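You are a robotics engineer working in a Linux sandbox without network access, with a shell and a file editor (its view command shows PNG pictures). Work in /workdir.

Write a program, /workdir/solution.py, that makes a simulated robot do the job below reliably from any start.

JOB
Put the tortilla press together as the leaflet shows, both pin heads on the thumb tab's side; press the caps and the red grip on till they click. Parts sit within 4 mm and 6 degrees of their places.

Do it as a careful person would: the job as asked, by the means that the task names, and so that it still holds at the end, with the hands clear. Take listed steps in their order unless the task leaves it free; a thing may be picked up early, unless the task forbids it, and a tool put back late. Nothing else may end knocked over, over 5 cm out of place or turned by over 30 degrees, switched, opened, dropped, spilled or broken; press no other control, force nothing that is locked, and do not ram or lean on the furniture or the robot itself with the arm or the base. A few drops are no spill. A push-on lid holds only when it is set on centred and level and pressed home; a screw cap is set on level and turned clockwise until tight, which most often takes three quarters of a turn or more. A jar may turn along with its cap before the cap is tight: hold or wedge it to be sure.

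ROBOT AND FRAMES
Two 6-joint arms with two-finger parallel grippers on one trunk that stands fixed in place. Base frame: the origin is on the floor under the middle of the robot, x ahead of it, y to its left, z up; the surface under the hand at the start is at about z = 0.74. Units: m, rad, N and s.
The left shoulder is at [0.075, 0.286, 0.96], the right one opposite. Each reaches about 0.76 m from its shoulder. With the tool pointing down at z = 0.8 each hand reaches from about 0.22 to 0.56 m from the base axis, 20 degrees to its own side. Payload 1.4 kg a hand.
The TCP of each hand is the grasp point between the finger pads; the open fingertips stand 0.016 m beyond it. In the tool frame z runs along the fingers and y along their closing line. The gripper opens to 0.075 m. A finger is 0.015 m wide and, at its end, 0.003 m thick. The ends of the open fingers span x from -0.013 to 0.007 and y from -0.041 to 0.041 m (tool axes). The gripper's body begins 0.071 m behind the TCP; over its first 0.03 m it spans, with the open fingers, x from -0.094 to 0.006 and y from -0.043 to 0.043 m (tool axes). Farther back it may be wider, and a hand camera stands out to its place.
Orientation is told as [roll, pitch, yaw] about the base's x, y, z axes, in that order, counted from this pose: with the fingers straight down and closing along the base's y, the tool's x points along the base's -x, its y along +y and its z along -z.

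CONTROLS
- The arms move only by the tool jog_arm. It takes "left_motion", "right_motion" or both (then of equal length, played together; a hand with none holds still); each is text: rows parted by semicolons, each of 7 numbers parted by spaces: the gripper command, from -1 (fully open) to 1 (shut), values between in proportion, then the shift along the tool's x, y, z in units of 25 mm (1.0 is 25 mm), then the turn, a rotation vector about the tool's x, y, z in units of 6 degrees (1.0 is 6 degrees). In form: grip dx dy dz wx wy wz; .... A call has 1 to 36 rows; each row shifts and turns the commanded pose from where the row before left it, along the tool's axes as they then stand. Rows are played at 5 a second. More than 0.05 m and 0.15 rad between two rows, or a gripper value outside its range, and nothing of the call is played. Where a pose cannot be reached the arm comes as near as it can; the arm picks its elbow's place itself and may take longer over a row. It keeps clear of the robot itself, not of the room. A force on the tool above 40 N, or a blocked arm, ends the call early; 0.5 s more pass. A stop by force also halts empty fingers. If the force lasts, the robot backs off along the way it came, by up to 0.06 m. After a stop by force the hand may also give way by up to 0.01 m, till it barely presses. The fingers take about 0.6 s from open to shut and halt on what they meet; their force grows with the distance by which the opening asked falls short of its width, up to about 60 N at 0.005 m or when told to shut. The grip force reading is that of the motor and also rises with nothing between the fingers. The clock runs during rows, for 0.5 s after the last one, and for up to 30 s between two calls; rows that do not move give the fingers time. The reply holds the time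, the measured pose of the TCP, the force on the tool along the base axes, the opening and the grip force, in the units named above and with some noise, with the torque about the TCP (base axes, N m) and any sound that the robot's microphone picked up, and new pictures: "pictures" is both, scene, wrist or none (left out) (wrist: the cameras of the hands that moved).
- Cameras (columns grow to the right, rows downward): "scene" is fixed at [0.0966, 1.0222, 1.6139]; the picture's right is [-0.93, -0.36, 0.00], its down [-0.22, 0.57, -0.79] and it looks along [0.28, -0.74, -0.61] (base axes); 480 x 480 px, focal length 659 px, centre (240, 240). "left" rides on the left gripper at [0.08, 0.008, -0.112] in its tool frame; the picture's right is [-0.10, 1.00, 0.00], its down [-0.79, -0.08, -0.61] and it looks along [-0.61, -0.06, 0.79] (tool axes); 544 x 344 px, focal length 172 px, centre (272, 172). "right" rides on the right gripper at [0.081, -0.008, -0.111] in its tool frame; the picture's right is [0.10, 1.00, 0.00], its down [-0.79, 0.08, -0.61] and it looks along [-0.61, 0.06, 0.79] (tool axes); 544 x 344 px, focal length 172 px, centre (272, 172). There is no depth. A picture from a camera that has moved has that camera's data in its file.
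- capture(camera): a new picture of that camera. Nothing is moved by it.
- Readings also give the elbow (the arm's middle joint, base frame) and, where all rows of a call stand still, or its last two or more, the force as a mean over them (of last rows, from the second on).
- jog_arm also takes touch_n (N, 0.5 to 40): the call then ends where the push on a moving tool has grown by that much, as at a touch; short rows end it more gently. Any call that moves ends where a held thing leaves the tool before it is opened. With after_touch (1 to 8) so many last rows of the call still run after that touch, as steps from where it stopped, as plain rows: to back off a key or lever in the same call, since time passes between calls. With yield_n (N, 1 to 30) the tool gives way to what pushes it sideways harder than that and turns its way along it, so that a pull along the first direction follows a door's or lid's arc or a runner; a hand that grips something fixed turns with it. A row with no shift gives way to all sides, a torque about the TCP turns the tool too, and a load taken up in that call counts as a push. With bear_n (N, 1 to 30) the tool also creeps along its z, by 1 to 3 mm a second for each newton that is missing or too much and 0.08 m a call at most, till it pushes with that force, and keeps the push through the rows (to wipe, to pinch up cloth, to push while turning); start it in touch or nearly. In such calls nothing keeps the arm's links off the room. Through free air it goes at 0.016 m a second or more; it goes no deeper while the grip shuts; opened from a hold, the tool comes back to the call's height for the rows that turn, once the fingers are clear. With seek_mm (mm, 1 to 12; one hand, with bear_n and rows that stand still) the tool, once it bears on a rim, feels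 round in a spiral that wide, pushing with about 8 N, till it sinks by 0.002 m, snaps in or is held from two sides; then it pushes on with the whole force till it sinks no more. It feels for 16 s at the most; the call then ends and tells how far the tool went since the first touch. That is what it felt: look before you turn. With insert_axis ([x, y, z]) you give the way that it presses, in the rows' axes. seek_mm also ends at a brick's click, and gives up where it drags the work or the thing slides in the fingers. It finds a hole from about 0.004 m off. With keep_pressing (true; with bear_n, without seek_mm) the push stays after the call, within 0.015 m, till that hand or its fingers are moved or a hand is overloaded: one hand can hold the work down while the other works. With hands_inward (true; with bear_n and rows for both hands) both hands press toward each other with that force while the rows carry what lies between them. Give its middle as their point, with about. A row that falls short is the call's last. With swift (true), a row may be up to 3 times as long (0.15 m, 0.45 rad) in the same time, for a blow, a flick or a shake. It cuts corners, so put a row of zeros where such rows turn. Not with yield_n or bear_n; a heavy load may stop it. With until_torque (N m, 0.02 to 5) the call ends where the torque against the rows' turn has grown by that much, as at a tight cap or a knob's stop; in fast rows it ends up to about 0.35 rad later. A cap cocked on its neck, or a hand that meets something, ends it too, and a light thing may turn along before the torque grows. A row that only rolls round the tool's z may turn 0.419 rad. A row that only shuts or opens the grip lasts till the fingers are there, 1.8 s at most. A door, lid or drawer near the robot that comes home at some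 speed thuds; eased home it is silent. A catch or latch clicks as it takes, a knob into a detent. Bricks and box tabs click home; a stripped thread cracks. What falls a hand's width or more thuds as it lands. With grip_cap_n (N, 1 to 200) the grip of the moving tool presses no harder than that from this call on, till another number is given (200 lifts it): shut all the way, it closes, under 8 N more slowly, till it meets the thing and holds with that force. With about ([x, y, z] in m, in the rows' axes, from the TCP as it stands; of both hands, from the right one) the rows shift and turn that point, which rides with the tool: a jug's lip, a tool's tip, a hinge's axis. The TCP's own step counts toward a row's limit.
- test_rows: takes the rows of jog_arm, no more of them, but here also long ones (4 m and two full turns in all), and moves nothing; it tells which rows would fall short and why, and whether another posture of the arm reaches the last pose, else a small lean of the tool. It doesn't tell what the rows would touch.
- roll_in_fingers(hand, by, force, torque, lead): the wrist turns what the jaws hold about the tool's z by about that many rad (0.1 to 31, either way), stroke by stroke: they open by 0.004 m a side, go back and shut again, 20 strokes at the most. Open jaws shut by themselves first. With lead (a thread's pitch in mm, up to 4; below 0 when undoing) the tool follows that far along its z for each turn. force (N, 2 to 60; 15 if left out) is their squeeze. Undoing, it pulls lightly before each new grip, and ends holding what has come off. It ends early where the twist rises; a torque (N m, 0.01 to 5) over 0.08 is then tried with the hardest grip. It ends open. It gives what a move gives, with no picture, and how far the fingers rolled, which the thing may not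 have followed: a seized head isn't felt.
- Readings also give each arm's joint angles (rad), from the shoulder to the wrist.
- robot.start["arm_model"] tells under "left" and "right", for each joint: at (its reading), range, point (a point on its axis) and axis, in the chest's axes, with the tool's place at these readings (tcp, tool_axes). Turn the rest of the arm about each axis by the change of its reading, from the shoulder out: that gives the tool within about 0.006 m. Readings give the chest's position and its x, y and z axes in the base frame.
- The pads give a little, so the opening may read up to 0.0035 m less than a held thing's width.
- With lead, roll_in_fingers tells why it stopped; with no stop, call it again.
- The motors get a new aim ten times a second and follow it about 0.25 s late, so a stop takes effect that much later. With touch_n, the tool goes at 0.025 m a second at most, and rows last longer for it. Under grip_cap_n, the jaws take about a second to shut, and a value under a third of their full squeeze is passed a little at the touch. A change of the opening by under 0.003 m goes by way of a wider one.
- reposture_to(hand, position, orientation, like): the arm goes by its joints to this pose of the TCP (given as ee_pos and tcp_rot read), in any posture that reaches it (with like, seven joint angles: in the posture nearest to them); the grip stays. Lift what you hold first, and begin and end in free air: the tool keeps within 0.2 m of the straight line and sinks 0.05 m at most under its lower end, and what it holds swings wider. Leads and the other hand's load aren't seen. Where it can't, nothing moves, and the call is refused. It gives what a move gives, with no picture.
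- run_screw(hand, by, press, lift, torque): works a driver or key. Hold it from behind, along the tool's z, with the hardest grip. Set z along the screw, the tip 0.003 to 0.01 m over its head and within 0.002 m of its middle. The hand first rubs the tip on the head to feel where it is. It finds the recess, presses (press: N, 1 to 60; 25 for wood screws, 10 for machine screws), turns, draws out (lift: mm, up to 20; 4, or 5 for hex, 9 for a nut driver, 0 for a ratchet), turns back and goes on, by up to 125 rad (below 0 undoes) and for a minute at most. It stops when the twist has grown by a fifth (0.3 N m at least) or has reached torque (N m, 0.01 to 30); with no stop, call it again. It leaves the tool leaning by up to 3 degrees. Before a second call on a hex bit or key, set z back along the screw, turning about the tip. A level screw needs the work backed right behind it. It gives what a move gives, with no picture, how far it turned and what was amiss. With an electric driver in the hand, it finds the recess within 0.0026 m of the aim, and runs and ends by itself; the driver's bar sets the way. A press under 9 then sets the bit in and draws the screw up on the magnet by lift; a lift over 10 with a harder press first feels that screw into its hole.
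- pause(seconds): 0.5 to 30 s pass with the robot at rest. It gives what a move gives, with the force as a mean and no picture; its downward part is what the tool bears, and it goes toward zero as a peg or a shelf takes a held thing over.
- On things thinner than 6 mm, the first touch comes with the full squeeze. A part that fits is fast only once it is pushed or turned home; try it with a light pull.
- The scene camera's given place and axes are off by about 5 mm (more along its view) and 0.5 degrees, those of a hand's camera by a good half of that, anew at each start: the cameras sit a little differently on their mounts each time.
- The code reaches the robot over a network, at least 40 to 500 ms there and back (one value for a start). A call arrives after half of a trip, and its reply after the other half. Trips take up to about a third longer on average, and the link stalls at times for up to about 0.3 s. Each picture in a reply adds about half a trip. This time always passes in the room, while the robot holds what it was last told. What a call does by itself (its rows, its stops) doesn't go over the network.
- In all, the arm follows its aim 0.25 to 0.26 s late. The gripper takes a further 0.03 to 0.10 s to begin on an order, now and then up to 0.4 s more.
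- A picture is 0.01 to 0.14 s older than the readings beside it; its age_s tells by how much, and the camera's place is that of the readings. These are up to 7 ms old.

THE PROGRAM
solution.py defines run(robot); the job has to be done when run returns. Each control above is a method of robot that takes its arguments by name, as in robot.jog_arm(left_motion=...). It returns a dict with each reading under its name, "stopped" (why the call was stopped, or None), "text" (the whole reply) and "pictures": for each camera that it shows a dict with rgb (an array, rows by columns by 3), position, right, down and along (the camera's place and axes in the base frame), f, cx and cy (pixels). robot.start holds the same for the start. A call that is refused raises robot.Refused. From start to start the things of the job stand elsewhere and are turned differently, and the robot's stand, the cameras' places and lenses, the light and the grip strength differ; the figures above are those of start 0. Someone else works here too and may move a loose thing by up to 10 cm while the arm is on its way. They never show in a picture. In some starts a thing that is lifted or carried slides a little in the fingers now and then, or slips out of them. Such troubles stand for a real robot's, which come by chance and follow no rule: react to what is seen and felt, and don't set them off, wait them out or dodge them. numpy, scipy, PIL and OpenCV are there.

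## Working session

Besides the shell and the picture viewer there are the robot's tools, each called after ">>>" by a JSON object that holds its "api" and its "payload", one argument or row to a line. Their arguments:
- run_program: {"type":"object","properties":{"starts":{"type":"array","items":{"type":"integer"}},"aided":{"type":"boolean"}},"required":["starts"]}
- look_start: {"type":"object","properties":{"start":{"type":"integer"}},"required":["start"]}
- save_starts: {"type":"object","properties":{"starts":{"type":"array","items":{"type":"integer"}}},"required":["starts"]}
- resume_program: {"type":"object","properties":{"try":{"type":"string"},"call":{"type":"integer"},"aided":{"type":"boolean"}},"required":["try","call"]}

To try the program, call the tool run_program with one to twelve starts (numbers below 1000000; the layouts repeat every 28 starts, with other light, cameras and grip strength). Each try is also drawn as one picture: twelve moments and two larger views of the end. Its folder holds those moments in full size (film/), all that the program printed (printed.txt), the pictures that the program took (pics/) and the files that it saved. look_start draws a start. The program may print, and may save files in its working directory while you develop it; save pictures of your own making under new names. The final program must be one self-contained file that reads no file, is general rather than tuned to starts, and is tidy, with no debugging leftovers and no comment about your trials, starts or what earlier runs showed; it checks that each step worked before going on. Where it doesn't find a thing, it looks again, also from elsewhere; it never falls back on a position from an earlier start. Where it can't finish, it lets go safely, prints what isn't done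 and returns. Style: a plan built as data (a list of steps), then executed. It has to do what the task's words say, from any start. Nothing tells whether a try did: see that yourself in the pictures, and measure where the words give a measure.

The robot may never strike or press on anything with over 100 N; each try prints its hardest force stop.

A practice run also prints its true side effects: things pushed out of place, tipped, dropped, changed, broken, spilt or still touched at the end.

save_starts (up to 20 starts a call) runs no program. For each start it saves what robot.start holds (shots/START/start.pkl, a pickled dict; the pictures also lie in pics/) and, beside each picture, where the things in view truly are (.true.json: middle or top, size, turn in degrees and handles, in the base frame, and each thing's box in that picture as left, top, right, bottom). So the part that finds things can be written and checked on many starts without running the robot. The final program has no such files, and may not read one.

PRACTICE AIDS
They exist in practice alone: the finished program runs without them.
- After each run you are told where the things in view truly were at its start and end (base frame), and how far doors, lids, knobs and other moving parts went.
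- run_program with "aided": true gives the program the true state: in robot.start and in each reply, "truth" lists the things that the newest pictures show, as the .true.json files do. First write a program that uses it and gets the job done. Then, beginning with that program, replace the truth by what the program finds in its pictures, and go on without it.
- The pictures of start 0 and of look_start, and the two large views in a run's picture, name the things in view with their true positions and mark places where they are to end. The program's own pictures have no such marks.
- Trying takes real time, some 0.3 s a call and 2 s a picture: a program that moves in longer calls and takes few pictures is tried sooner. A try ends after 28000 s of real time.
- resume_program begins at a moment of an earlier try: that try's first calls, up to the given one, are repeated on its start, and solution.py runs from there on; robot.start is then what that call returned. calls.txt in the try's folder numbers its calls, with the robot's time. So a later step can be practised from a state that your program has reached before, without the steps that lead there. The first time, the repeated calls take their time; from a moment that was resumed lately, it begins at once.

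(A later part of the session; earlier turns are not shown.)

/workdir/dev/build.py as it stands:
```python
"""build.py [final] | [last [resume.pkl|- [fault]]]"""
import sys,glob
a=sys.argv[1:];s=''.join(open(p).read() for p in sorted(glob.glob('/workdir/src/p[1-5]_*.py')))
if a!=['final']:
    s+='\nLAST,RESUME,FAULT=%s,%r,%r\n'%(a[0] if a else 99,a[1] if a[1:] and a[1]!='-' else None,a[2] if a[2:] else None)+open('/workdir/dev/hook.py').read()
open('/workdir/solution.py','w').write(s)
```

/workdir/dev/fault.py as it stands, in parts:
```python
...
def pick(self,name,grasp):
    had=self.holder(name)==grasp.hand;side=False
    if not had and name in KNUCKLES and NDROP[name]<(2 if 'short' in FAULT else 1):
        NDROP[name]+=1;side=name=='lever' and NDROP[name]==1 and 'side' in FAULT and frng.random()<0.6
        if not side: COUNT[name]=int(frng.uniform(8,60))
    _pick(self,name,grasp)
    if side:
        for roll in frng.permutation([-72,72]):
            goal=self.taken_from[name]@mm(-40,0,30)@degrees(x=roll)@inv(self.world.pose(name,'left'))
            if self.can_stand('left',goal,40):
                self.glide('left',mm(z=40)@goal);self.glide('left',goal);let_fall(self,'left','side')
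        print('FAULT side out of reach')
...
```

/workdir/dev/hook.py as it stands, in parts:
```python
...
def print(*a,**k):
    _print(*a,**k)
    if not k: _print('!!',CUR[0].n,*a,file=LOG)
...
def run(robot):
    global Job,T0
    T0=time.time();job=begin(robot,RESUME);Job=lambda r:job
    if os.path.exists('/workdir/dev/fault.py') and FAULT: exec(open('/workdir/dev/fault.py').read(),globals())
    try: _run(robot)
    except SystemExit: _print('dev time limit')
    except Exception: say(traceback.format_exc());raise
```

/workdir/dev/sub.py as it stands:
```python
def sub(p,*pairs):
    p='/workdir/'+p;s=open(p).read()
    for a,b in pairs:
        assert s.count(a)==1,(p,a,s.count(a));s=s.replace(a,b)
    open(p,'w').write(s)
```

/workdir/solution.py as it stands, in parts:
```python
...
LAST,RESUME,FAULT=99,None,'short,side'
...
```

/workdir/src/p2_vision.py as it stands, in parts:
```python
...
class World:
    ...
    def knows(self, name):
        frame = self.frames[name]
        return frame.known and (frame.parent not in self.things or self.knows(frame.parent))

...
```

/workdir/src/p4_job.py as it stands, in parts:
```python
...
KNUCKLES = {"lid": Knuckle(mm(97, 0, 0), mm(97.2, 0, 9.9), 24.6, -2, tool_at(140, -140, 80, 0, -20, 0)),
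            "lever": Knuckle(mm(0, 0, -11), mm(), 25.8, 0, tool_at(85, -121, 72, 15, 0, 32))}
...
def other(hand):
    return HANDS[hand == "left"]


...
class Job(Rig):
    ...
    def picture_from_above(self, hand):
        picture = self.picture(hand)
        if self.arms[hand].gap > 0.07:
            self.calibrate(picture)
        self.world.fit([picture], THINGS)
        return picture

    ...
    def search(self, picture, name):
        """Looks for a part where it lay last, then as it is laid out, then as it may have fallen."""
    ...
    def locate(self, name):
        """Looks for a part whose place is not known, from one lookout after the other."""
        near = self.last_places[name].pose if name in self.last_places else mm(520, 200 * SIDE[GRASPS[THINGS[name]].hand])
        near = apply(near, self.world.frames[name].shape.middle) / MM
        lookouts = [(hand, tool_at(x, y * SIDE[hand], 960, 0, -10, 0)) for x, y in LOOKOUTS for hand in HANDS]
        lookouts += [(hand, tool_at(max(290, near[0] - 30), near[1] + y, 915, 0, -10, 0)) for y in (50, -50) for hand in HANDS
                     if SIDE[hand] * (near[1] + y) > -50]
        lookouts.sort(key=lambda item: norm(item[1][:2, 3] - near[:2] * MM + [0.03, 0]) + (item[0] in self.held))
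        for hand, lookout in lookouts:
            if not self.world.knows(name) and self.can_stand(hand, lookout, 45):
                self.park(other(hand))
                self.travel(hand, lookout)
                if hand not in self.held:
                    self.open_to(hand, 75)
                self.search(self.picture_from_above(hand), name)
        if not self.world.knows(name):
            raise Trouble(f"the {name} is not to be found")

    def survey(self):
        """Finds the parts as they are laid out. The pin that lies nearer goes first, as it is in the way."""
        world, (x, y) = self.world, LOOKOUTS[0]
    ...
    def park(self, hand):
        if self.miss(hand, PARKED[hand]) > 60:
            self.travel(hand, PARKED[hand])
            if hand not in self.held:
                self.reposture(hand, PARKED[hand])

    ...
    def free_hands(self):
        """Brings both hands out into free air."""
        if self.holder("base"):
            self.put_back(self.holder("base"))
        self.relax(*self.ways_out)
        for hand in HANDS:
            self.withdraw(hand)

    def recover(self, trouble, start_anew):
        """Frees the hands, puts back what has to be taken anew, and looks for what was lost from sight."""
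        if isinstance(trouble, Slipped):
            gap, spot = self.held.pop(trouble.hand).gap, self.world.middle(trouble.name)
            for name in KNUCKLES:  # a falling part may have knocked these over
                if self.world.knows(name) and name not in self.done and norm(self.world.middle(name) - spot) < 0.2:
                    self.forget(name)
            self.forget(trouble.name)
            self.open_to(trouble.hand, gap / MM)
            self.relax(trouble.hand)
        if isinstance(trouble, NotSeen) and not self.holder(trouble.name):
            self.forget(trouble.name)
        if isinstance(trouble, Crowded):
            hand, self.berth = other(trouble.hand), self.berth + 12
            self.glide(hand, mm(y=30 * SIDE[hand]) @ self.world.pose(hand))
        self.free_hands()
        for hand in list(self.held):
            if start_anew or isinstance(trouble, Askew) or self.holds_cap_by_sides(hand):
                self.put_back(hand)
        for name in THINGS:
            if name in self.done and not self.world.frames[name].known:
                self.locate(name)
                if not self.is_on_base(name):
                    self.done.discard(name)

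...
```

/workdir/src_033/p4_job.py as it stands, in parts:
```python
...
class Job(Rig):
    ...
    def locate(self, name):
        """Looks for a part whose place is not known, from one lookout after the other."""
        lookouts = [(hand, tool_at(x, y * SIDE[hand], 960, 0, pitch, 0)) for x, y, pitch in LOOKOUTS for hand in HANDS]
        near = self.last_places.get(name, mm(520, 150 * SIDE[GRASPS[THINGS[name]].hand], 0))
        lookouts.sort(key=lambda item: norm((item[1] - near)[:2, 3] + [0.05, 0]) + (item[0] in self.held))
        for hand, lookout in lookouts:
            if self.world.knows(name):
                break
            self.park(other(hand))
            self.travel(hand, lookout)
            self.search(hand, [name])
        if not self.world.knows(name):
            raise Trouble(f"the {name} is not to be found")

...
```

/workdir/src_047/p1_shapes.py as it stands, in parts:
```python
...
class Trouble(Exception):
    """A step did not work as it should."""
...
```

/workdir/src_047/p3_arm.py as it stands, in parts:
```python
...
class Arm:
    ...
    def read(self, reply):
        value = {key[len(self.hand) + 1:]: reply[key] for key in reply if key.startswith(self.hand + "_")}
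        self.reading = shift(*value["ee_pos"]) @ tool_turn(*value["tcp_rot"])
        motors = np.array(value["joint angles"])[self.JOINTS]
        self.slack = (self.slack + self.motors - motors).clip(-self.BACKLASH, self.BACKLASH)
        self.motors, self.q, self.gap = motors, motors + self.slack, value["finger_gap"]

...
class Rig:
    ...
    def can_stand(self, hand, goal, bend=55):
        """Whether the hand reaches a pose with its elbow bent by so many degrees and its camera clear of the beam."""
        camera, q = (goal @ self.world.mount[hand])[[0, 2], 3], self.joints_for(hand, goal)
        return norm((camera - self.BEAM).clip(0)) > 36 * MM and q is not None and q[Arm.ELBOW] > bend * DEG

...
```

```bash
cd /workdir && cat > /tmp/ed4.py <<'EOF'
exec(open('dev/sub.py').read())
sub('src/p4_job.py',
('''        near = self.last_places[name].pose if''','''        if self.world.knows(name):
            return
        near = self.last_places[name].pose if'''),
('''            if not self.world.knows(name) and self.can_stand(hand, lookout, 45):
''','''            if self.can_stand(hand, lookout, 45):
'''),
('''                self.search(self.picture_from_above(hand), name)
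        if not self.world.knows(name):
            raise Trouble(f"the {name} is not to be found")
''','''                self.search(self.picture_from_above(hand), name)
                if self.world.knows(name):
                    self.park(hand)
                    return
        raise Trouble(f"the {name} is not to be found")
'''),
('''        self.free_hands()
        for hand in list(self.held):
''','''        self.free_hands()
        if isinstance(trouble, Crowded):
            self.park(other(trouble.hand))
        for hand in list(self.held):
'''))
EOF
python3 /tmp/ed4.py; for r in runs/048_*; do echo $r; grep -A12 '> search' $r/dev.txt | grep 'find\|look' | cut -c1-120 | awk '/find/{print; n=0; next} {if(n++<1) print}'; done
```

```text
runs/048_start2800
   57 find l0.4/0.0 lid True ~[19.6 20.7 29. ] [ -0.5 -10.5   2.5] x11
   60 look l0.7/0.0 lid 0.80 ~[20.7 20.3 30. ] [-0.1 -9.8  2.2] x1
   103 find l0.1/0.0 lid True ~[-4.2 -3.5 25. ] [-1.7 -8.6  3.8] x11
   106 look l0.5/0.0 lid 0.82 ~[-4.7 -4.4 25.5] [-1.6 -8.2  3.8] x1
runs/048_start2801
   59 find l0.3/0.0 lid True [525.4 322.1 752.5] [-0.3 -0.6  3.2] x11
   62 look l0.3/0.0 lid 0.72 [525.  321.4 752.3] [-0.2 -0.9  2.9] x1
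   87 find l1.3/0.1 lid True [448.7 101.2 765.9] [-13.8   0.2  13.6] x11
   90 look l0.8/0.1 lid 0.69 [448.6 100.  764.3] [-14.    1.8  13.3] x1
runs/048_start2802
   59 find l0.7/0.2 lid True [464.3 115.9 773.4] [-11.   12.2   2.1] x11
   62 look l0.7/0.0 lid 0.77 [465.5 115.9 771.9] [-11.   12.5   2. ] x1
   81 find l1.2/0.1 lid True [466.1 117.9 771.9] [-11.   12.2   3.1] x11
   84 look l0.6/0.1 lid 0.78 [466.7 116.5 771.2] [-10.9  12.5   2.8] x1
runs/048_start2803
   75 find l1.6/0.1 lid True [511.8 277.4 761.6] [17.1  2.9  6.9] x11
   78 look l0.7/0.1 lid 0.68 [511.6 278.3 759.9] [17.5  3.2  7. ] x2
   116 find l0.6/0.1 lid True [517.8 265.  758.5] [14.4  1.3  7.1] x11
   119 look l0.7/0.1 lid 0.70 [516.7 266.  758.5] [15.7  3.   7.1] x1
   157 find l0.3/0.0 lid True [509.9 227.9 742. ] [ 3.  -0.3  7. ] x11
   160 look l0.9/0.1 lid 0.69 [508.4 228.7 741. ] [ 3.5 -1.5  7. ] x1
runs/048_start2804
   69 find l0.4/0.0 lid True [513.  385.2 753.5] [ 0.1 -0.4 -4.3] x11
   72 look l0.1/0.0 lid 0.79 [513.  385.3 752.7] [-0.1 -0.2 -4.4] x1
   110 find l1.5/0.1 lid True ~[-6.4 -2.6 26.4] [ -1.9 -10.9   3.3] x11
   113 look l0.8/0.1 lid 0.66 ~[-4.8 -2.4 27.1] [-1.9 -9.7  3.7] x1
runs/048_start2806
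   62 find l0.1/0.0 lid True ~[53.4 72.  13.6] [-20.9  -4.1   2.1] x11
   65 look l1.3/0.1 lid 0.74 ~[54.1 71.6 12.7] [-21.7  -2.9   2.4] x1
   84 find l0.3/0.1 lid True ~[47.9 83.2  9.8] [-19.9  -3.2   4.9] x11
   87 look l0.9/0.1 lid 0.67 ~[47.2 82.4 11. ] [-20.2  -3.6   5.1] x1
runs/048_start2812
   62 find l1.0/0.1 lid True [497.9 203.6 762.8] [-10.8   1.8  -4.6] x11
   65 look l0.2/0.0 lid 0.73 [497.7 203.7 764.7] [-10.6   2.4  -4.8] x1
   96 find l0.1/0.0 lid True ~[-0.5  1.1  3.8] [-1.2 -3.  -0.1] x12
   99 look l0.1/0.0 lid 0.72 ~[-0.7 -0.   5. ] [-0.4 -3.1 -0.6] x1
runs/048_start2813
   70 find l0.2/0.0 lid True ~[ 6.5 -0.  28.6] [ -0.3 -10.2  -0.3] x12
   73 look l0.6/0.0 lid 0.66 ~[ 7.8  1.4 26.4] [-0.2 -9.8  0.3] x1
   114 find l0.1/0.0 lid True ~[ 0.7 -1.3  7.2] [-1.  -2.2  0.3] x11
   117 look l0.2/0.0 lid 0.66 ~[ 0.7 -1.2  8.4] [ 0.  -3.8  0.3] x1
runs/048_start2814
   18 look l5.2/0.3 base 0.73 [429.   11.2 739.1] [-0.  -0.  -0.5] x3
runs/048_start2817
   70 find l0.3/0.0 lid True ~[1.5 0.8 5.9] [-0.1 -2.4  0.1] x12
   73 look l0.1/0.0 lid 0.68 ~[1.3 1.1 8.1] [ 0.3 -3.7  0.1] x1
   111 find l0.2/0.0 lid True ~[-1.3 -5.7 24.8] [-1.6 -8.7  3.1] x12
   114 look l0.3/0.0 lid 0.69 ~[-1.5 -5.6 26.4] [-0.7 -9.9  3. ] x1
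runs/048_start2819
   63 find l0.4/0.0 lid True ~[ 3.7 -0.1 27. ] [ -1.3 -10.2   0.2] x11
   66 look l0.7/0.0 lid 0.62 ~[ 4.1  0.1 27.3] [-1.7 -9.8  0.8] x1
   94 find l0.2/0.0 lid True ~[ 7.5 -2.9 29.5] [ -0.2 -10.9  -0.9] x11
   97 look l0.5/0.0 lid 0.61 ~[ 8.7 -2.  28. ] [ -0.5 -10.1  -0.2] x2
runs/048_start2823
   60 find l2.7/0.3 lid True [512.  283.5 757.8] [0.1 0.1 6.2] x11
   63 look l0.2/0.0 lid 0.74 [511.8 283.9 757. ] [ 0.5 -0.4  6.7] x1
   97 find r0.3/0.0 lid True ~[ 3.8  0.2 27.3] [ 3.7 -8.4  0.5] x12
```

```bash
cd /workdir && n=$(grep -n 'rests on the fork' runs/048_start2801/dev.txt | head -1 | cut -d: -f1); sed -n "$((n-62)),$((n+1))p" runs/048_start2801/dev.txt | grep -v 'jog_' | cut -c1-230
```

```text
> recover
> withdraw left
> withdraw right
===== 2 lay the lid into the low fork
83 repo r p[ 300.8 -428.4  931.1] gap 0.2 F[-1.2, -0.3, -0.3]
> search lid
   87 find l1.3/0.1 lid True [448.7 101.2 765.9] [-13.8   0.2  13.6] x11
> grasp lid
   90 look l0.8/0.1 lid 0.69 [448.6 100.  764.3] [-14.    1.8  13.3] x1
> steer left 3.5
   92 look l2.7/0.7 lid 0.69 [449.2  99.8 764.3] [-14.    2.1  13.2] x1
   trim 1 calls 5.4 -> 2.0 [-6.3, 1.5, 0.4]
   94 look l0.9/0.5 lid 0.73 [449.1  99.8 764.4] [-14.    2.1  13.2] x1
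< steer 1.9
> steer left 1.7
   96 look l1.4/0.7 lid 0.72 [448.9  99.8 764.5] [-14.    2.1  13.2] x1
   trim 3 calls 2.1 -> 1.0 [5.4, -1.9, -1.3]
   100 look l0.6/0.3 lid 0.71 [448.9  99.8 764.5] [-14.    2.1  13.2] x1
< steer 1.0
   105 look l0.0/0.0 lid 0.67 H[13.9 -0.2 26.1] [-179.9  -17.2  179.9] x1
   108 look r1.4/0.3 base 0.83 [353.4  -0.8 740.1] [-0.  -0.   0.8] x1
> enter_fork lid
   111 look l2.3/0.8 r0.7/0.4 lid 0.68/0.70 ~[  5.2 -10.   70.4] [-1.7  0.7 -1. ] H[14.7 -0.  25. ] [-179.7  -17.   179.9] | base 0.96/0.89 [353.9  -1.5 740.1] [ 0.  -0.   1.4] x2
> steer left 4.5
   114 look l1.3/0.2 r0.3/0.1 lid 0.69/0.71 ~[11.9  3.5 55. ] [-3.8  0.3  0.2] H[14.7  0.  25. ] [-179.7  -17.   179.9] | base 0.89/0.87 [354.   -1.5 740.1] [-0.  -0.   1.3] x1
   trim 1 calls 6.6 -> 3.7 [5.3, -5.1, -6.0]
   117 look l0.4/0.1 r0.4/0.0 lid 0.69/0.73 ~[11.9  0.8 56.1] [-4.5  0.2  0.1] H[14.7  0.1 25. ] [-179.6  -17.   179.8] | base 0.95/0.86 [353.9  -1.5 740.1] [-0.  -0.   1.3] x1
< steer 4.0
> steer left 1.7
   120 look l1.8/0.4 r0.1/0.2 lid 0.69/0.71 ~[-1.  -1.7 37.1] [-9.2 -0.1 -0. ] H[14.7  0.1 25. ] [-179.6  -17.   179.9] | base 0.68/0.86 [354.   -1.5 740.1] [-0.  -0.   1.3] x2
   trim 2 calls 3.5 -> 1.6 [-4.7, 2.1, -4.9]
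   124 look l0.9/0.2 r0.4/0.1 lid 0.69/0.74 ~[ 2.3 -1.6 37.8] [-9.8 -0.2 -0. ] H[14.7  0.1 25. ] [-179.6  -17.   179.9] | base 0.71/0.86 [354.   -1.5 740.1] [-0.  -0.   1.3] x1
   trim 3 calls 2.2 -> 1.4 [0.5, 0.8, -3.1]
   129 look l0.5/0.3 r0.3/0.1 lid 0.69/0.75 ~[ 3.1 -2.5 36.8] [-10.3  -0.1   0.4] H[14.7  0.1 25. ] [-179.6  -17.   179.9] | base 0.74/0.86 [354.   -1.5 740.1] [-0.  -0.   1.3] x1
< steer 1.4
   132 look l0.3/0.3 r0.6/0.0 lid 0.68/0.77 ~[ 3.4 -3.7 22.7] [-9.9 -0.5  0.1] H[14.7  0.1 25. ] [-179.6  -17.   179.9] | base 0.76/0.87 [354.   -1.5 740.1] [-0.  -0.   1.3] x1
   135 look l0.8/0.2 r0.2/0.1 lid 0.68/0.78 ~[ 3.4 -3.5 22.5] [-11.   -1.   -0.4] H[14.7  0.1 25. ] [-179.6  -17.   179.9] | base 0.76/0.85 [354.   -1.5 740.1] [-0.  -0.   1.3] x1
   138 look l0.7/0.2 r0.5/0.1 lid 0.67/0.68 ~[ 5.1 -3.7 25. ] [-1.9 -1.   0.5] H[14.7  0.1 25. ] [-179.6  -17.   179.9] | base 0.81/0.87 [354.1  -1.6 740.1] [-0.  -0.   1.3] x2
!! 138 lay the lid into the low fork: the lid's knuckle rests on the fork
> recover
```

```bash
cd /workdir && python3 - <<'EOF'
exec(open('dev/sub.py').read())
sub('dev/fault.py',("if not had and name in KNUCKLES and","if not had and name in KNUCKLES and name in FAULT and"))
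EOF
OMP_NUM_THREADS=1 python3 dev/mock.py 3; OMP_NUM_THREADS=1 python3 dev/mock.py 7 0.03 2 | tail -4; python3 dev/build.py 99 - short,side,lever
```

```text
The press is put together.
604 calls 5 s
press the red grip on: the grip does not show where it was
press the red grip on: the grip has slipped out of the right hand
Not done: press the red grip on; take the hands clear
1438 calls 14 s
```

>>> {"api": "run_program", "payload": {
  "starts": [2800,2801,2802,2803,2804,2806,2812,2813,2814,2817,2819,2823]
}}

```text
start 2800: the program ran to its end; ended at 408 s after 279 calls; force stops 0; side effects: none; picture: runs/049_start2800/film.png
truly, at the start (base frame, m): press base middle [0.528, -0.013, 0.775], turned -88.0 degrees; press lid middle [0.519, 0.335, 0.769], turned -81.0 degrees; press lever middle [0.529, 0.212, 0.767], turned -81.0 degrees; brass pin middle [0.442, -0.211, 0.757], turned -179.0 degrees; brass pin middle [0.497, -0.21, 0.757], turned -179.0 degrees; lever grip middle [0.604, -0.204, 0.759], turned -179.0 degrees; pin cap middle [0.55, -0.161, 0.757], turned -179.0 degrees; pin cap middle [0.552, -0.221, 0.757], turned -179.0 degrees; lid board middle [0.516, 0.297, 0.748], turned -81.0 degrees; pin board middle [0.517, -0.205, 0.746], turned -89.0 degrees
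truly, at the end (base frame, m): press base middle [0.359, -0.001, 0.775], turned -92.0 degrees; press lid middle [0.373, -0.005, 0.773], turned -92.0 degrees; press lever middle [0.354, 0.0, 0.797], turned -91.0 degrees; brass pin middle [0.442, -0.211, 0.757], turned -179.0 degrees; brass pin middle [0.497, -0.21, 0.757], turned -179.0 degrees; lever grip middle [0.604, -0.204, 0.759], turned -179.0 degrees; pin cap middle [0.55, -0.161, 0.757], turned -179.0 degrees; pin cap middle [0.552, -0.221, 0.757], turned -179.0 degrees; pin board middle [0.517, -0.205, 0.746], turned -89.0 degrees; tortilla press leaflet middle [0.782, -0.041, 0.873], turned -91.0 degrees; lid board middle [0.516, 0.296, 0.748], turned -81.0 degrees
0:7/23s 1:26/56s 2:68/144s FAULT side lever [394.6 191.8 798.7] [-72.4   0.    9.5]
lay the lever into the tall fork: the lever has slipped out of the left hand
lay the lever into the tall fork: the fingers do not get round the lever
FAULT drop lever [260.2   2.1 818.8] [-10.5  -0.   -1.5]
lay the lever into the tall fork: the lever has slipped out of the left hand
5:68/499s The press is put together.

start 2801: the program ran to its end; ended at 657 s after 310 calls; force stops 0; side effects: none; picture: runs/049_start2801/film.png
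truly, at the start (base frame, m): press base middle [0.503, 0.013, 0.775], turned -85.0 degrees; press lid middle [0.54, 0.321, 0.769], turned -87.0 degrees; press lever middle [0.536, 0.198, 0.767], turned -87.0 degrees; brass pin middle [0.45, -0.209, 0.757], turned -180.0 degrees; brass pin middle [0.505, -0.209, 0.757], turned -180.0 degrees; lever grip middle [0.612, -0.205, 0.759], turned -180.0 degrees; pin cap middle [0.559, -0.162, 0.757], turned 180.0 degrees; pin cap middle [0.559, -0.222, 0.757], turned 180.0 degrees; lid board middle [0.532, 0.283, 0.748], turned -87.0 degrees; pin board middle [0.525, -0.205, 0.746], turned -90.0 degrees
truly, at the end (base frame, m): press base middle [0.348, -0.002, 0.775], turned -90.0 degrees; press lid middle [0.361, -0.004, 0.773], turned -90.0 degrees; press lever middle [0.33, -0.059, 0.783], turned -113.0 degrees; brass pin middle [0.45, -0.209, 0.757], turned -180.0 degrees; brass pin middle [0.505, -0.209, 0.757], turned -180.0 degrees; lever grip middle [0.612, -0.205, 0.759], turned -180.0 degrees; pin cap middle [0.559, -0.162, 0.757], turned 180.0 degrees; pin cap middle [0.559, -0.222, 0.757], turned 180.0 degrees; lid board middle [0.532, 0.282, 0.748], turned -87.0 degrees; pin board middle [0.525, -0.205, 0.746], turned -90.0 degrees
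0:7/24s 1:26/60s lay the lid into the low fork: the lid's hole is not in line with the fork's
2:38/235s FAULT side lever [410.4 188.5 800.2] [-72.2   0.7   3. ]
lay the lever into the tall fork: the lever has slipped out of the left hand
FAULT drop lever [256.2  -5.4 837.5] [-8.5  0.   0. ]
lay the lever into the tall fork: the lever has slipped out of the left hand
lay the lever into the tall fork: the lever stays on its side
lay the lever into the tall fork: the lever stays on its side
lay the lever into the tall fork: the left hand does not get where it is sent
lay the lever into the tall fork: the left hand does not get where it is sent
Not done: lay the lever into the tall fork

start 2802: the program ran to its end; ended at 413 s after 210 calls; force stops 0; side effects: none; picture: runs/049_start2802/film.png
truly, at the start (base frame, m): press base middle [0.509, 0.019, 0.775], turned -107.0 degrees; press lid middle [0.531, 0.329, 0.769], turned -89.0 degrees; press lever middle [0.523, 0.206, 0.767], turned -89.0 degrees; brass pin middle [0.45, -0.209, 0.757], turned -180.0 degrees; brass pin middle [0.505, -0.209, 0.757], turned -180.0 degrees; lever grip middle [0.612, -0.205, 0.759], turned -180.0 degrees; pin cap middle [0.559, -0.162, 0.757], turned 180.0 degrees; pin cap middle [0.559, -0.222, 0.757], turned 180.0 degrees; lid board middle [0.522, 0.291, 0.748], turned -89.0 degrees; pin board middle [0.525, -0.205, 0.746], turned -90.0 degrees
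truly, at the end (base frame, m): press base middle [0.368, 0.007, 0.775], turned -88.0 degrees; press lid middle [0.381, 0.005, 0.773], turned -88.0 degrees; press lever middle [0.363, 0.008, 0.797], turned -88.0 degrees; brass pin middle [0.45, -0.209, 0.757], turned -180.0 degrees; brass pin middle [0.505, -0.209, 0.757], turned -180.0 degrees; lever grip middle [0.612, -0.205, 0.759], turned -180.0 degrees; pin cap middle [0.559, -0.162, 0.757], turned 180.0 degrees; pin cap middle [0.559, -0.222, 0.757], turned 180.0 degrees; pin board middle [0.525, -0.205, 0.746], turned -90.0 degrees; tortilla press leaflet middle [0.784, 0.012, 0.873], turned -90.0 degrees; lid board middle [0.522, 0.291, 0.748], turned -89.0 degrees
0:7/25s 1:22/59s 2:64/163s FAULT drop lever [423.  203.7 793.4] [-0.2  0.2  1.9]
lay the lever into the tall fork: the lever has slipped out of the left hand
FAULT drop lever [419.9 216.6 821.8] [ 2.   0.4 -4.7]
lay the lever into the tall fork: the lever has slipped out of the left hand
5:62/496s The press is put together.

start 2803: the program ran to its end; ended at 816 s after 287 calls; force stops 0; side effects: none; picture: runs/049_start2803/film.png
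truly, at the start (base frame, m): press base middle [0.543, 0.086, 0.775], turned -93.0 degrees; press lid middle [0.528, 0.446, 0.769], turned -84.0 degrees; press lever middle [0.53, 0.324, 0.767], turned -84.0 degrees; brass pin middle [0.45, -0.109, 0.757], turned -180.0 degrees; brass pin middle [0.505, -0.109, 0.757], turned -180.0 degrees; lever grip middle [0.612, -0.105, 0.759], turned -180.0 degrees; pin cap middle [0.559, -0.062, 0.757], turned 180.0 degrees; pin cap middle [0.559, -0.122, 0.757], turned 180.0 degrees; pin board middle [0.525, -0.105, 0.746], turned -90.0 degrees
truly, at the end (base frame, m): press base middle [0.372, 0.056, 0.775], turned -87.0 degrees; press lid middle [0.387, 0.053, 0.773], turned -87.0 degrees; press lever middle [0.295, 0.136, 0.774], turned 7.0 degrees; brass pin middle [0.45, -0.109, 0.757], turned -180.0 degrees; brass pin middle [0.505, -0.109, 0.757], turned -180.0 degrees; lever grip middle [0.612, -0.105, 0.759], turned -180.0 degrees; pin cap middle [0.559, -0.062, 0.757], turned 180.0 degrees; pin cap middle [0.559, -0.122, 0.757], turned 180.0 degrees; lid board middle [0.522, 0.408, 0.748], turned -84.0 degrees; pin board middle [0.525, -0.105, 0.746], turned -90.0 degrees
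0:7/26s 1:24/68s 2:65/180s FAULT drop lever [270.   50.1 819. ] [-10.5   0.    3. ]
lay the lever into the tall fork: the lever has slipped out of the left hand
lay the lever into the tall fork: the lever stays on its side
lay the lever into the tall fork: the lever stays on its side
lay the lever into the tall fork: the lever does not show where it was
lay the lever into the tall fork: the lever does not show where it was
lay the lever into the tall fork: the lever does not show where it was
Not done: lay the lever into the tall fork

start 2804: the program ran to its end; ended at 726 s after 522 calls; force stops 0; side effects: none; picture: runs/049_start2804/film.png
truly, at the start (base frame, m): press base middle [0.538, 0.056, 0.775], turned -78.0 degrees; press lid middle [0.549, 0.381, 0.769], turned -96.0 degrees; press lever middle [0.525, 0.261, 0.767], turned -96.0 degrees; brass pin middle [0.436, -0.165, 0.757], turned -178.0 degrees; brass pin middle [0.491, -0.163, 0.757], turned -178.0 degrees; lever grip middle [0.598, -0.155, 0.759], turned -178.0 degrees; pin cap middle [0.544, -0.114, 0.757], turned -178.0 degrees; pin cap middle [0.546, -0.174, 0.757], turned -178.0 degrees; lid board middle [0.535, 0.345, 0.748], turned -96.0 degrees
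truly, at the end (base frame, m): press base middle [0.377, 0.023, 0.775], turned -92.0 degrees; press lid middle [0.386, 0.014, 0.786], turned -92.0 degrees; press lever middle [0.528, 0.259, 0.767], turned -97.0 degrees; brass pin middle [0.436, -0.165, 0.757], turned -178.0 degrees; brass pin middle [0.491, -0.163, 0.757], turned -178.0 degrees; lever grip middle [0.598, -0.155, 0.759], turned -178.0 degrees; pin cap middle [0.544, -0.114, 0.757], turned -178.0 degrees; pin cap middle [0.546, -0.174, 0.757], turned -178.0 degrees; lid board middle [0.535, 0.345, 0.748], turned -96.0 degrees; pin board middle [0.511, -0.158, 0.746], turned -88.0 degrees
0:7/21s 1:30/58s lay the lid into the low fork: the lid's knuckle rests on the fork
lay the lid into the low fork: the lid's knuckle rests on the fork
2:51/221s FAULT drop lever [267.   20.2 813.2] [-6.1 -0.2  1. ]
lay the lever into the tall fork: the lever has slipped out of the left hand
FAULT drop lever [266.7  22.7 828.6] [-9.   0.7  0.7]
lay the lever into the tall fork: the lever has slipped out of the left hand
lay the lever into the tall fork: the lever's hole is not in line with the fork's
lay the lever into the tall fork: the lever's hole is not in line with the fork's
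lay the lever into the tall fork: the lever's hole is not in line with the fork's
lay the lever into the tall fork: the lever's knuckle rests on the fork
Not done: lay the lever into the tall fork

start 2806: the program ran to its end; ended at 257 s after 217 calls; force stops 0; side effects: none; picture: runs/049_start2806/film.png
truly, at the start (base frame, m): press base middle [0.504, 0.044, 0.775], turned -89.0 degrees; press lid middle [0.519, 0.339, 0.769], turned -82.0 degrees; press lever middle [0.527, 0.217, 0.767], turned -82.0 degrees; brass pin middle [0.45, -0.209, 0.757], turned -180.0 degrees; brass pin middle [0.505, -0.209, 0.757], turned -180.0 degrees; lever grip middle [0.612, -0.205, 0.759], turned -180.0 degrees; pin cap middle [0.559, -0.162, 0.757], turned 180.0 degrees; pin cap middle [0.559, -0.222, 0.757], turned 180.0 degrees; lid board middle [0.515, 0.301, 0.748], turned -82.0 degrees; pin board middle [0.525, -0.205, 0.746], turned -90.0 degrees
truly, at the end (base frame, m): press base middle [0.363, 0.011, 0.775], turned -87.0 degrees; press lid middle [0.377, 0.008, 0.773], turned -87.0 degrees; press lever middle [0.358, 0.011, 0.797], turned -87.0 degrees; brass pin middle [0.45, -0.209, 0.757], turned -180.0 degrees; brass pin middle [0.505, -0.209, 0.757], turned -180.0 degrees; lever grip middle [0.612, -0.205, 0.759], turned -180.0 degrees; pin cap middle [0.559, -0.162, 0.757], turned 180.0 degrees; pin cap middle [0.559, -0.222, 0.757], turned 180.0 degrees; pin board middle [0.525, -0.205, 0.746], turned -90.0 degrees; tortilla press leaflet middle [0.766, -0.052, 0.873], turned -90.0 degrees; lid board middle [0.515, 0.301, 0.748], turned -82.0 degrees
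0:7/22s 1:24/52s lay the lid into the low fork: the lid's knuckle rests on the fork
2:80/198s FAULT side lever [392.7 195.9 797.8] [-72.2   0.2   7.8]
FAULT side out of reach
5:59/321s The press is put together.

start 2812: the program ran to its end; ended at 544 s after 265 calls; force stops 1, the hardest at 40 N; side effects: none; picture: runs/049_start2812/film.png
truly, at the start (base frame, m): press base middle [0.522, -0.031, 0.775], turned -103.0 degrees; press lid middle [0.536, 0.276, 0.769], turned -91.0 degrees; press lever middle [0.525, 0.154, 0.767], turned -91.0 degrees; brass pin middle [0.45, -0.259, 0.757], turned -180.0 degrees; brass pin middle [0.505, -0.259, 0.757], turned -180.0 degrees; lever grip middle [0.612, -0.255, 0.759], turned -180.0 degrees; pin cap middle [0.559, -0.212, 0.757], turned 180.0 degrees; pin cap middle [0.559, -0.272, 0.757], turned 180.0 degrees; lid board middle [0.526, 0.239, 0.748], turned -91.0 degrees
truly, at the end (base frame, m): press base middle [0.357, -0.001, 0.775], turned -91.0 degrees; press lid middle [0.371, -0.002, 0.773], turned -93.0 degrees; press lever middle [0.341, -0.015, 0.783], turned 179.0 degrees; brass pin middle [0.45, -0.259, 0.757], turned -180.0 degrees; brass pin middle [0.505, -0.259, 0.757], turned -180.0 degrees; lever grip middle [0.612, -0.255, 0.759], turned -180.0 degrees; pin cap middle [0.559, -0.212, 0.757], turned 180.0 degrees; pin cap middle [0.559, -0.272, 0.757], turned 180.0 degrees; pin board middle [0.525, -0.255, 0.746], turned -90.0 degrees; lid board middle [0.526, 0.239, 0.748], turned -91.0 degrees
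0:7/25s 1:26/62s 2:71/171s FAULT drop lever [260.7  -0.5 827.7] [-10.1   0.6  -1.8]
lay the lever into the tall fork: the lever has slipped out of the left hand
lay the lever into the tall fork: the lever stays on its side
lay the lever into the tall fork: the lever stays on its side
lay the lever into the tall fork: the lever stays on its side
lay the lever into the tall fork: the left hand was held back on its way
lay the lever into the tall fork: the left hand does not get where it is sent
Not done: lay the lever into the tall fork

start 2813: the program ran to its end; ended at 640 s after 357 calls; force stops 0; side effects: none; picture: runs/049_start2813/film.png
truly, at the start (base frame, m): press base middle [0.547, 0.084, 0.775], turned -88.0 degrees; press lid middle [0.537, 0.382, 0.769], turned -87.0 degrees; press lever middle [0.533, 0.259, 0.767], turned -87.0 degrees; brass pin middle [0.45, -0.159, 0.757], turned -180.0 degrees; brass pin middle [0.505, -0.159, 0.757], turned -180.0 degrees; lever grip middle [0.612, -0.155, 0.759], turned -180.0 degrees; pin cap middle [0.559, -0.112, 0.757], turned 180.0 degrees; pin cap middle [0.559, -0.172, 0.757], turned 180.0 degrees; lid board middle [0.53, 0.344, 0.748], turned -87.0 degrees; pin board middle [0.525, -0.155, 0.746], turned -90.0 degrees
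truly, at the end (base frame, m): press base middle [0.348, 0.045, 0.775], turned -91.0 degrees; press lid middle [0.363, 0.041, 0.773], turned -91.0 degrees; press lever middle [0.337, 0.047, 0.794], turned 147.0 degrees; brass pin middle [0.45, -0.159, 0.757], turned -180.0 degrees; brass pin middle [0.505, -0.159, 0.757], turned -180.0 degrees; lever grip middle [0.612, -0.155, 0.759], turned -180.0 degrees; pin cap middle [0.559, -0.112, 0.757], turned 180.0 degrees; pin cap middle [0.559, -0.172, 0.757], turned 180.0 degrees; lid board middle [0.53, 0.344, 0.748], turned -87.0 degrees; pin board middle [0.525, -0.155, 0.746], turned -90.0 degrees
0:7/24s 1:20/54s lay the lid into the low fork: the lid has slipped out of the left hand
2:81/202s lay the lever into the tall fork: the lever has slipped out of the left hand
FAULT drop lever [250.6  33.1 817.7] [-10.   -0.2   0.2]
lay the lever into the tall fork: the lever has slipped out of the left hand
lay the lever into the tall fork: the lever stays on its side
lay the lever into the tall fork: the lever does not show where it was
lay the lever into the tall fork: the lever's hole is not in line with the fork's
lay the lever into the tall fork: the lever's hole is not in line with the fork's
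Not done: lay the lever into the tall fork

start 2814: the program ran to its end; ended at 593 s after 321 calls; force stops 0; side effects: none; picture: runs/049_start2814/film.png
truly, at the start (base frame, m): press base middle [0.517, 0.017, 0.775], turned -92.0 degrees; press lid middle [0.549, 0.317, 0.769], turned -91.0 degrees; press lever middle [0.537, 0.195, 0.767], turned -91.0 degrees; brass pin middle [0.45, -0.209, 0.757], turned -180.0 degrees; brass pin middle [0.505, -0.209, 0.757], turned -180.0 degrees; lever grip middle [0.612, -0.205, 0.759], turned -180.0 degrees; pin cap middle [0.559, -0.162, 0.757], turned 180.0 degrees; pin cap middle [0.559, -0.222, 0.757], turned 180.0 degrees; lid board middle [0.539, 0.28, 0.748], turned -91.0 degrees; pin board middle [0.525, -0.205, 0.746], turned -90.0 degrees
truly, at the end (base frame, m): press base middle [0.359, 0.01, 0.775], turned -91.0 degrees; press lid middle [0.372, 0.006, 0.773], turned -91.0 degrees; press lever middle [0.363, 0.033, 0.787], turned -91.0 degrees; brass pin middle [0.45, -0.209, 0.757], turned -180.0 degrees; brass pin middle [0.505, -0.209, 0.757], turned -180.0 degrees; lever grip middle [0.612, -0.205, 0.759], turned -180.0 degrees; pin cap middle [0.559, -0.162, 0.757], turned 180.0 degrees; pin cap middle [0.559, -0.222, 0.757], turned 180.0 degrees; lid board middle [0.54, 0.28, 0.748], turned -91.0 degrees; pin board middle [0.525, -0.205, 0.746], turned -90.0 degrees
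0:7/24s 1:22/53s lay the lid into the low fork: the lid has slipped out of the left hand
2:87/198s lay the lever into the tall fork: the lever has slipped out of the left hand
FAULT drop lever [262.1   0.5 854.3] [-5.4  0.4  1.3]
lay the lever into the tall fork: the lever has slipped out of the left hand
lay the lever into the tall fork: the lever stays on its side
lay the lever into the tall fork: the lever stays on its side
lay the lever into the tall fork: the lever stays on its side
lay the lever into the tall fork: the lever stays on its side
Not done: lay the lever into the tall fork

start 2817: the program ran to its end; ended at 239 s after 178 calls; force stops 0; side effects: none; picture: runs/049_start2817/film.png
truly, at the start (base frame, m): press base middle [0.528, 0.101, 0.775], turned -109.0 degrees; press lid middle [0.532, 0.425, 0.769], turned -90.0 degrees; press lever middle [0.522, 0.303, 0.767], turned -90.0 degrees; brass pin middle [0.45, -0.109, 0.757], turned -180.0 degrees; brass pin middle [0.505, -0.109, 0.757], turned -180.0 degrees; lever grip middle [0.612, -0.105, 0.759], turned -180.0 degrees; pin cap middle [0.559, -0.062, 0.757], turned 180.0 degrees; pin cap middle [0.559, -0.122, 0.757], turned 180.0 degrees; lid board middle [0.522, 0.388, 0.748], turned -90.0 degrees; pin board middle [0.525, -0.105, 0.746], turned -90.0 degrees
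truly, at the end (base frame, m): press base middle [0.348, 0.058, 0.775], turned -87.0 degrees; press lid middle [0.361, 0.056, 0.773], turned -87.0 degrees; press lever middle [0.342, 0.057, 0.797], turned -87.0 degrees; brass pin middle [0.45, -0.109, 0.757], turned -180.0 degrees; brass pin middle [0.505, -0.109, 0.757], turned -180.0 degrees; lever grip middle [0.612, -0.105, 0.759], turned -180.0 degrees; pin cap middle [0.559, -0.062, 0.757], turned 180.0 degrees; pin cap middle [0.559, -0.122, 0.757], turned 180.0 degrees; pin board middle [0.525, -0.105, 0.746], turned -90.0 degrees; tortilla press leaflet middle [0.796, 0.138, 0.873], turned -86.0 degrees; lid board middle [0.522, 0.388, 0.748], turned -90.0 degrees
0:7/24s 1:22/58s 2:96/188s lay the lever into the tall fork: the left hand does not reach there
5:39/285s The press is put together.

start 2819: the program ran to its end; ended at 379 s after 255 calls; force stops 0; side effects: none; picture: runs/049_start2819/film.png
truly, at the start (base frame, m): press base middle [0.546, 0.072, 0.775], turned -91.0 degrees; press lid middle [0.535, 0.386, 0.769], turned -91.0 degrees; press lever middle [0.522, 0.264, 0.767], turned -91.0 degrees; brass pin middle [0.45, -0.159, 0.757], turned -180.0 degrees; brass pin middle [0.505, -0.159, 0.757], turned -180.0 degrees; lever grip middle [0.612, -0.155, 0.759], turned -180.0 degrees; pin cap middle [0.559, -0.112, 0.757], turned 180.0 degrees; pin cap middle [0.559, -0.172, 0.757], turned 180.0 degrees; lid board middle [0.525, 0.349, 0.748], turned -91.0 degrees; pin board middle [0.525, -0.155, 0.746], turned -90.0 degrees
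truly, at the end (base frame, m): press base middle [0.365, 0.034, 0.775], turned -89.0 degrees; press lid middle [0.379, 0.031, 0.773], turned -89.0 degrees; press lever middle [0.36, 0.034, 0.797], turned -89.0 degrees; brass pin middle [0.45, -0.159, 0.757], turned -180.0 degrees; brass pin middle [0.505, -0.159, 0.757], turned -180.0 degrees; lever grip middle [0.612, -0.155, 0.759], turned -180.0 degrees; pin cap middle [0.559, -0.112, 0.757], turned 180.0 degrees; pin cap middle [0.559, -0.172, 0.757], turned 180.0 degrees; pin board middle [0.525, -0.155, 0.746], turned -90.0 degrees; tortilla press leaflet middle [0.793, 0.022, 0.873], turned -85.0 degrees; lid board middle [0.525, 0.349, 0.748], turned -91.0 degrees
0:7/25s 1:22/60s lay the lid into the low fork: the lid's knuckle rests on the fork
2:53/185s FAULT drop lever [368.3 133.2 868.9] [-0.5  1.1 -1.3]
lay the lever into the tall fork: the lever has slipped out of the left hand
FAULT drop lever [389.4 251.3 789.1] [  9.2   3.9 -32.2]
lay the lever into the tall fork: the lever has slipped out of the left hand
5:67/496s The press is put together.

start 2823: the program ran to its end; ended at 576 s after 315 calls; force stops 0; side effects: none; picture: runs/049_start2823/film.png
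truly, at the start (base frame, m): press base middle [0.502, -0.068, 0.775], turned -97.0 degrees; press lid middle [0.524, 0.278, 0.769], turned -83.0 degrees; press lever middle [0.529, 0.156, 0.767], turned -83.0 degrees; brass pin middle [0.45, -0.259, 0.757], turned -180.0 degrees; brass pin middle [0.505, -0.259, 0.757], turned -180.0 degrees; lever grip middle [0.612, -0.255, 0.759], turned -180.0 degrees; pin cap middle [0.559, -0.212, 0.757], turned 180.0 degrees; pin cap middle [0.559, -0.272, 0.757], turned 180.0 degrees; lid board middle [0.519, 0.24, 0.748], turned -83.0 degrees; pin board middle [0.525, -0.255, 0.746], turned -90.0 degrees
truly, at the end (base frame, m): press base middle [0.358, -0.038, 0.775], turned -86.0 degrees; press lid middle [0.372, -0.04, 0.773], turned -86.0 degrees; press lever middle [0.356, -0.049, 0.793], turned -86.0 degrees; brass pin middle [0.45, -0.259, 0.757], turned -180.0 degrees; brass pin middle [0.505, -0.259, 0.757], turned -180.0 degrees; lever grip middle [0.612, -0.255, 0.759], turned -180.0 degrees; pin cap middle [0.559, -0.212, 0.757], turned 180.0 degrees; pin cap middle [0.559, -0.272, 0.757], turned 180.0 degrees; pin board middle [0.525, -0.255, 0.746], turned -90.0 degrees; lid board middle [0.519, 0.24, 0.748], turned -83.0 degrees
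0:7/25s 1:28/61s 2:68/147s FAULT drop lever [268.1 -28.4 814.4] [-6.5 -0.5 -1.4]
lay the lever into the tall fork: the lever has slipped out of the left hand
FAULT drop lever [266.7 -33.2 834.6] [-9.8 -0.  -2.2]
lay the lever into the tall fork: the lever has slipped out of the left hand
lay the lever into the tall fork: the lever does not show where it was
lay the lever into the tall fork: the lever stays on its side
lay the lever into the tall fork: the lever stays on its side
lay the lever into the tall fork: the lever stays on its side
Not done: lay the lever into the tall fork
```

```bash
cd /workdir; cat > dev/slips.py <<'EOF'
"""real slips: where and how long after the grasp"""
import glob,re,sys
for f in sorted(glob.glob('/workdir/runs/*/dev.txt')):
    L=open(f).read().split('\n');run=f.split('/')[-2]
    try: T={int(l.split()[0]):float(l.split()[1]) for l in open(f.replace('dev.txt','calls.txt')) if l[:1].isdigit()}
    except Exception: T={}
    for i,l in enumerate(L):
        if 'has slipped' in l and not any('FAULT' in x for x in L[max(0,i-4):i]):
            n=int(l.split()[1]);k=max(j for j in range(i) if L[j].startswith('> grasp'))
            shut=next((int(x.split()[0]) for x in L[k:i] if 'jog_' in x and re.search(r'gap (1\d|[5-9]|2[01])\.',x)),None)
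            steps=[x[2:] for x in L[k:i] if x.startswith('> ')]
            print(run,l.split(': ')[-1][4:10],'call',n,'after shut: calls',n-shut if shut else None,'s %.1f'%(T.get(n,0)-T.get(shut,0)),steps[-2:],'|',[x for x in L[:i] if 'jog_' in x][-1][:150])
EOF
python3 dev/slips.py
```

```text
039_start7001 lid ha call 46 after shut: calls 3 s 6.3 ['steer left 3.5', 'steer left 1.7'] | 46 jog_ l p[540.9 322.9 854.7] gap 0.0 F[0.1, -0.1, 0.1] stopped in row 9 (left hand): the held thing left the tool; the commanded pose is now the mea
039_start7001 lid ha call 77 after shut: calls 8 s 15.5 ['steer left 1.7', 'enter_fork lid'] | 77 jog_ l p[524.6 237.5 901. ] gap 0.0 F[-0.8, -0.5, -0.1] stopped in row 10 (left hand): the held thing left the tool; the commanded pose is now the 
046_start2811 lid ha call 45 after shut: calls 3 s 5.9 ['steer left 3.5', 'steer left 1.7'] | 45 jog_ l p[546.4 441.9 871.7] gap 0.1 F[-1.1, 0.2, -2.0]
047_start2808 lever  call 402 after shut: calls 3 s 6.1 ['steer left 3.5', 'steer left 1.7'] | 402 jog_ l p[501.3 214.4 841.8] gap 0.0 F[0.1, 0.3, -2.6]
047_start2811 lid ha call 68 after shut: calls 3 s 5.8 ['steer left 3.5', 'steer left 1.7'] | 68 jog_ l p[540.5 439.6 868. ] gap 0.0 F[-0.9, -0.1, -2.1]
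047_start2811 lid ha call 99 after shut: calls 14 s 24.7 ['enter_fork lid', 'steer left 4.5'] | 99 jog_ l p[388.6  54.2 870.7] gap 0.0 F[-0.7, 0.0, 0.0] stopped in row 1 (left hand): the held thing left the tool; the commanded pose is now the mea
047_start2820 lever  call 355 after shut: calls 3 s 5.7 ['steer left 3.5', 'steer left 1.7'] | 355 jog_ l p[510.8 222.3 837.2] gap 0.0 F[0.8, 0.0, 0.3] stopped in row 9 (left hand): the held thing left the tool; the commanded pose is now the mea
048_start2803 lid ha call 102 after shut: calls 8 s 19.8 ['steer left 1.7', 'enter_fork lid'] | 102 jog_ l p[506.  197.7 908.3] gap 0.0 F[-6.9, 2.2, -1.8] stopped in row 9 (left hand): the held thing left the tool; the commanded pose is now the m
049_start2813 lid ha call 44 after shut: calls 3 s 6.0 ['steer left 3.5', 'steer left 1.7'] | 44 jog_ l p[538.7 383.9 862.8] gap 0.0 F[-1.5, 0.4, -2.3]
049_start2813 lever  call 151 after shut: calls 5 s 10.1 ['steer left 3.5', 'steer left 1.7'] | 151 jog_ l p[481.6 267.  832. ] gap 0.0 F[1.6, 2.2, -1.3] stopped in row 15 (left hand): the held thing left the tool; the commanded pose is now the m
049_start2814 lid ha call 40 after shut: calls 3 s 5.8 ['steer left 3.5', 'steer left 1.7'] | 40 jog_ l p[556.4 318.3 859.8] gap 0.0 F[-1.7, 0.0, -2.3]
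049_start2814 lever  call 164 after shut: calls 5 s 8.4 ['steer left 3.5', 'steer left 1.7'] | 164 jog_ l p[498.8 200.  836.4] gap 0.0 F[-1.6, 0.9, -0.8] stopped in row 8 (left hand): the held thing left the tool; the commanded pose is now the m
```

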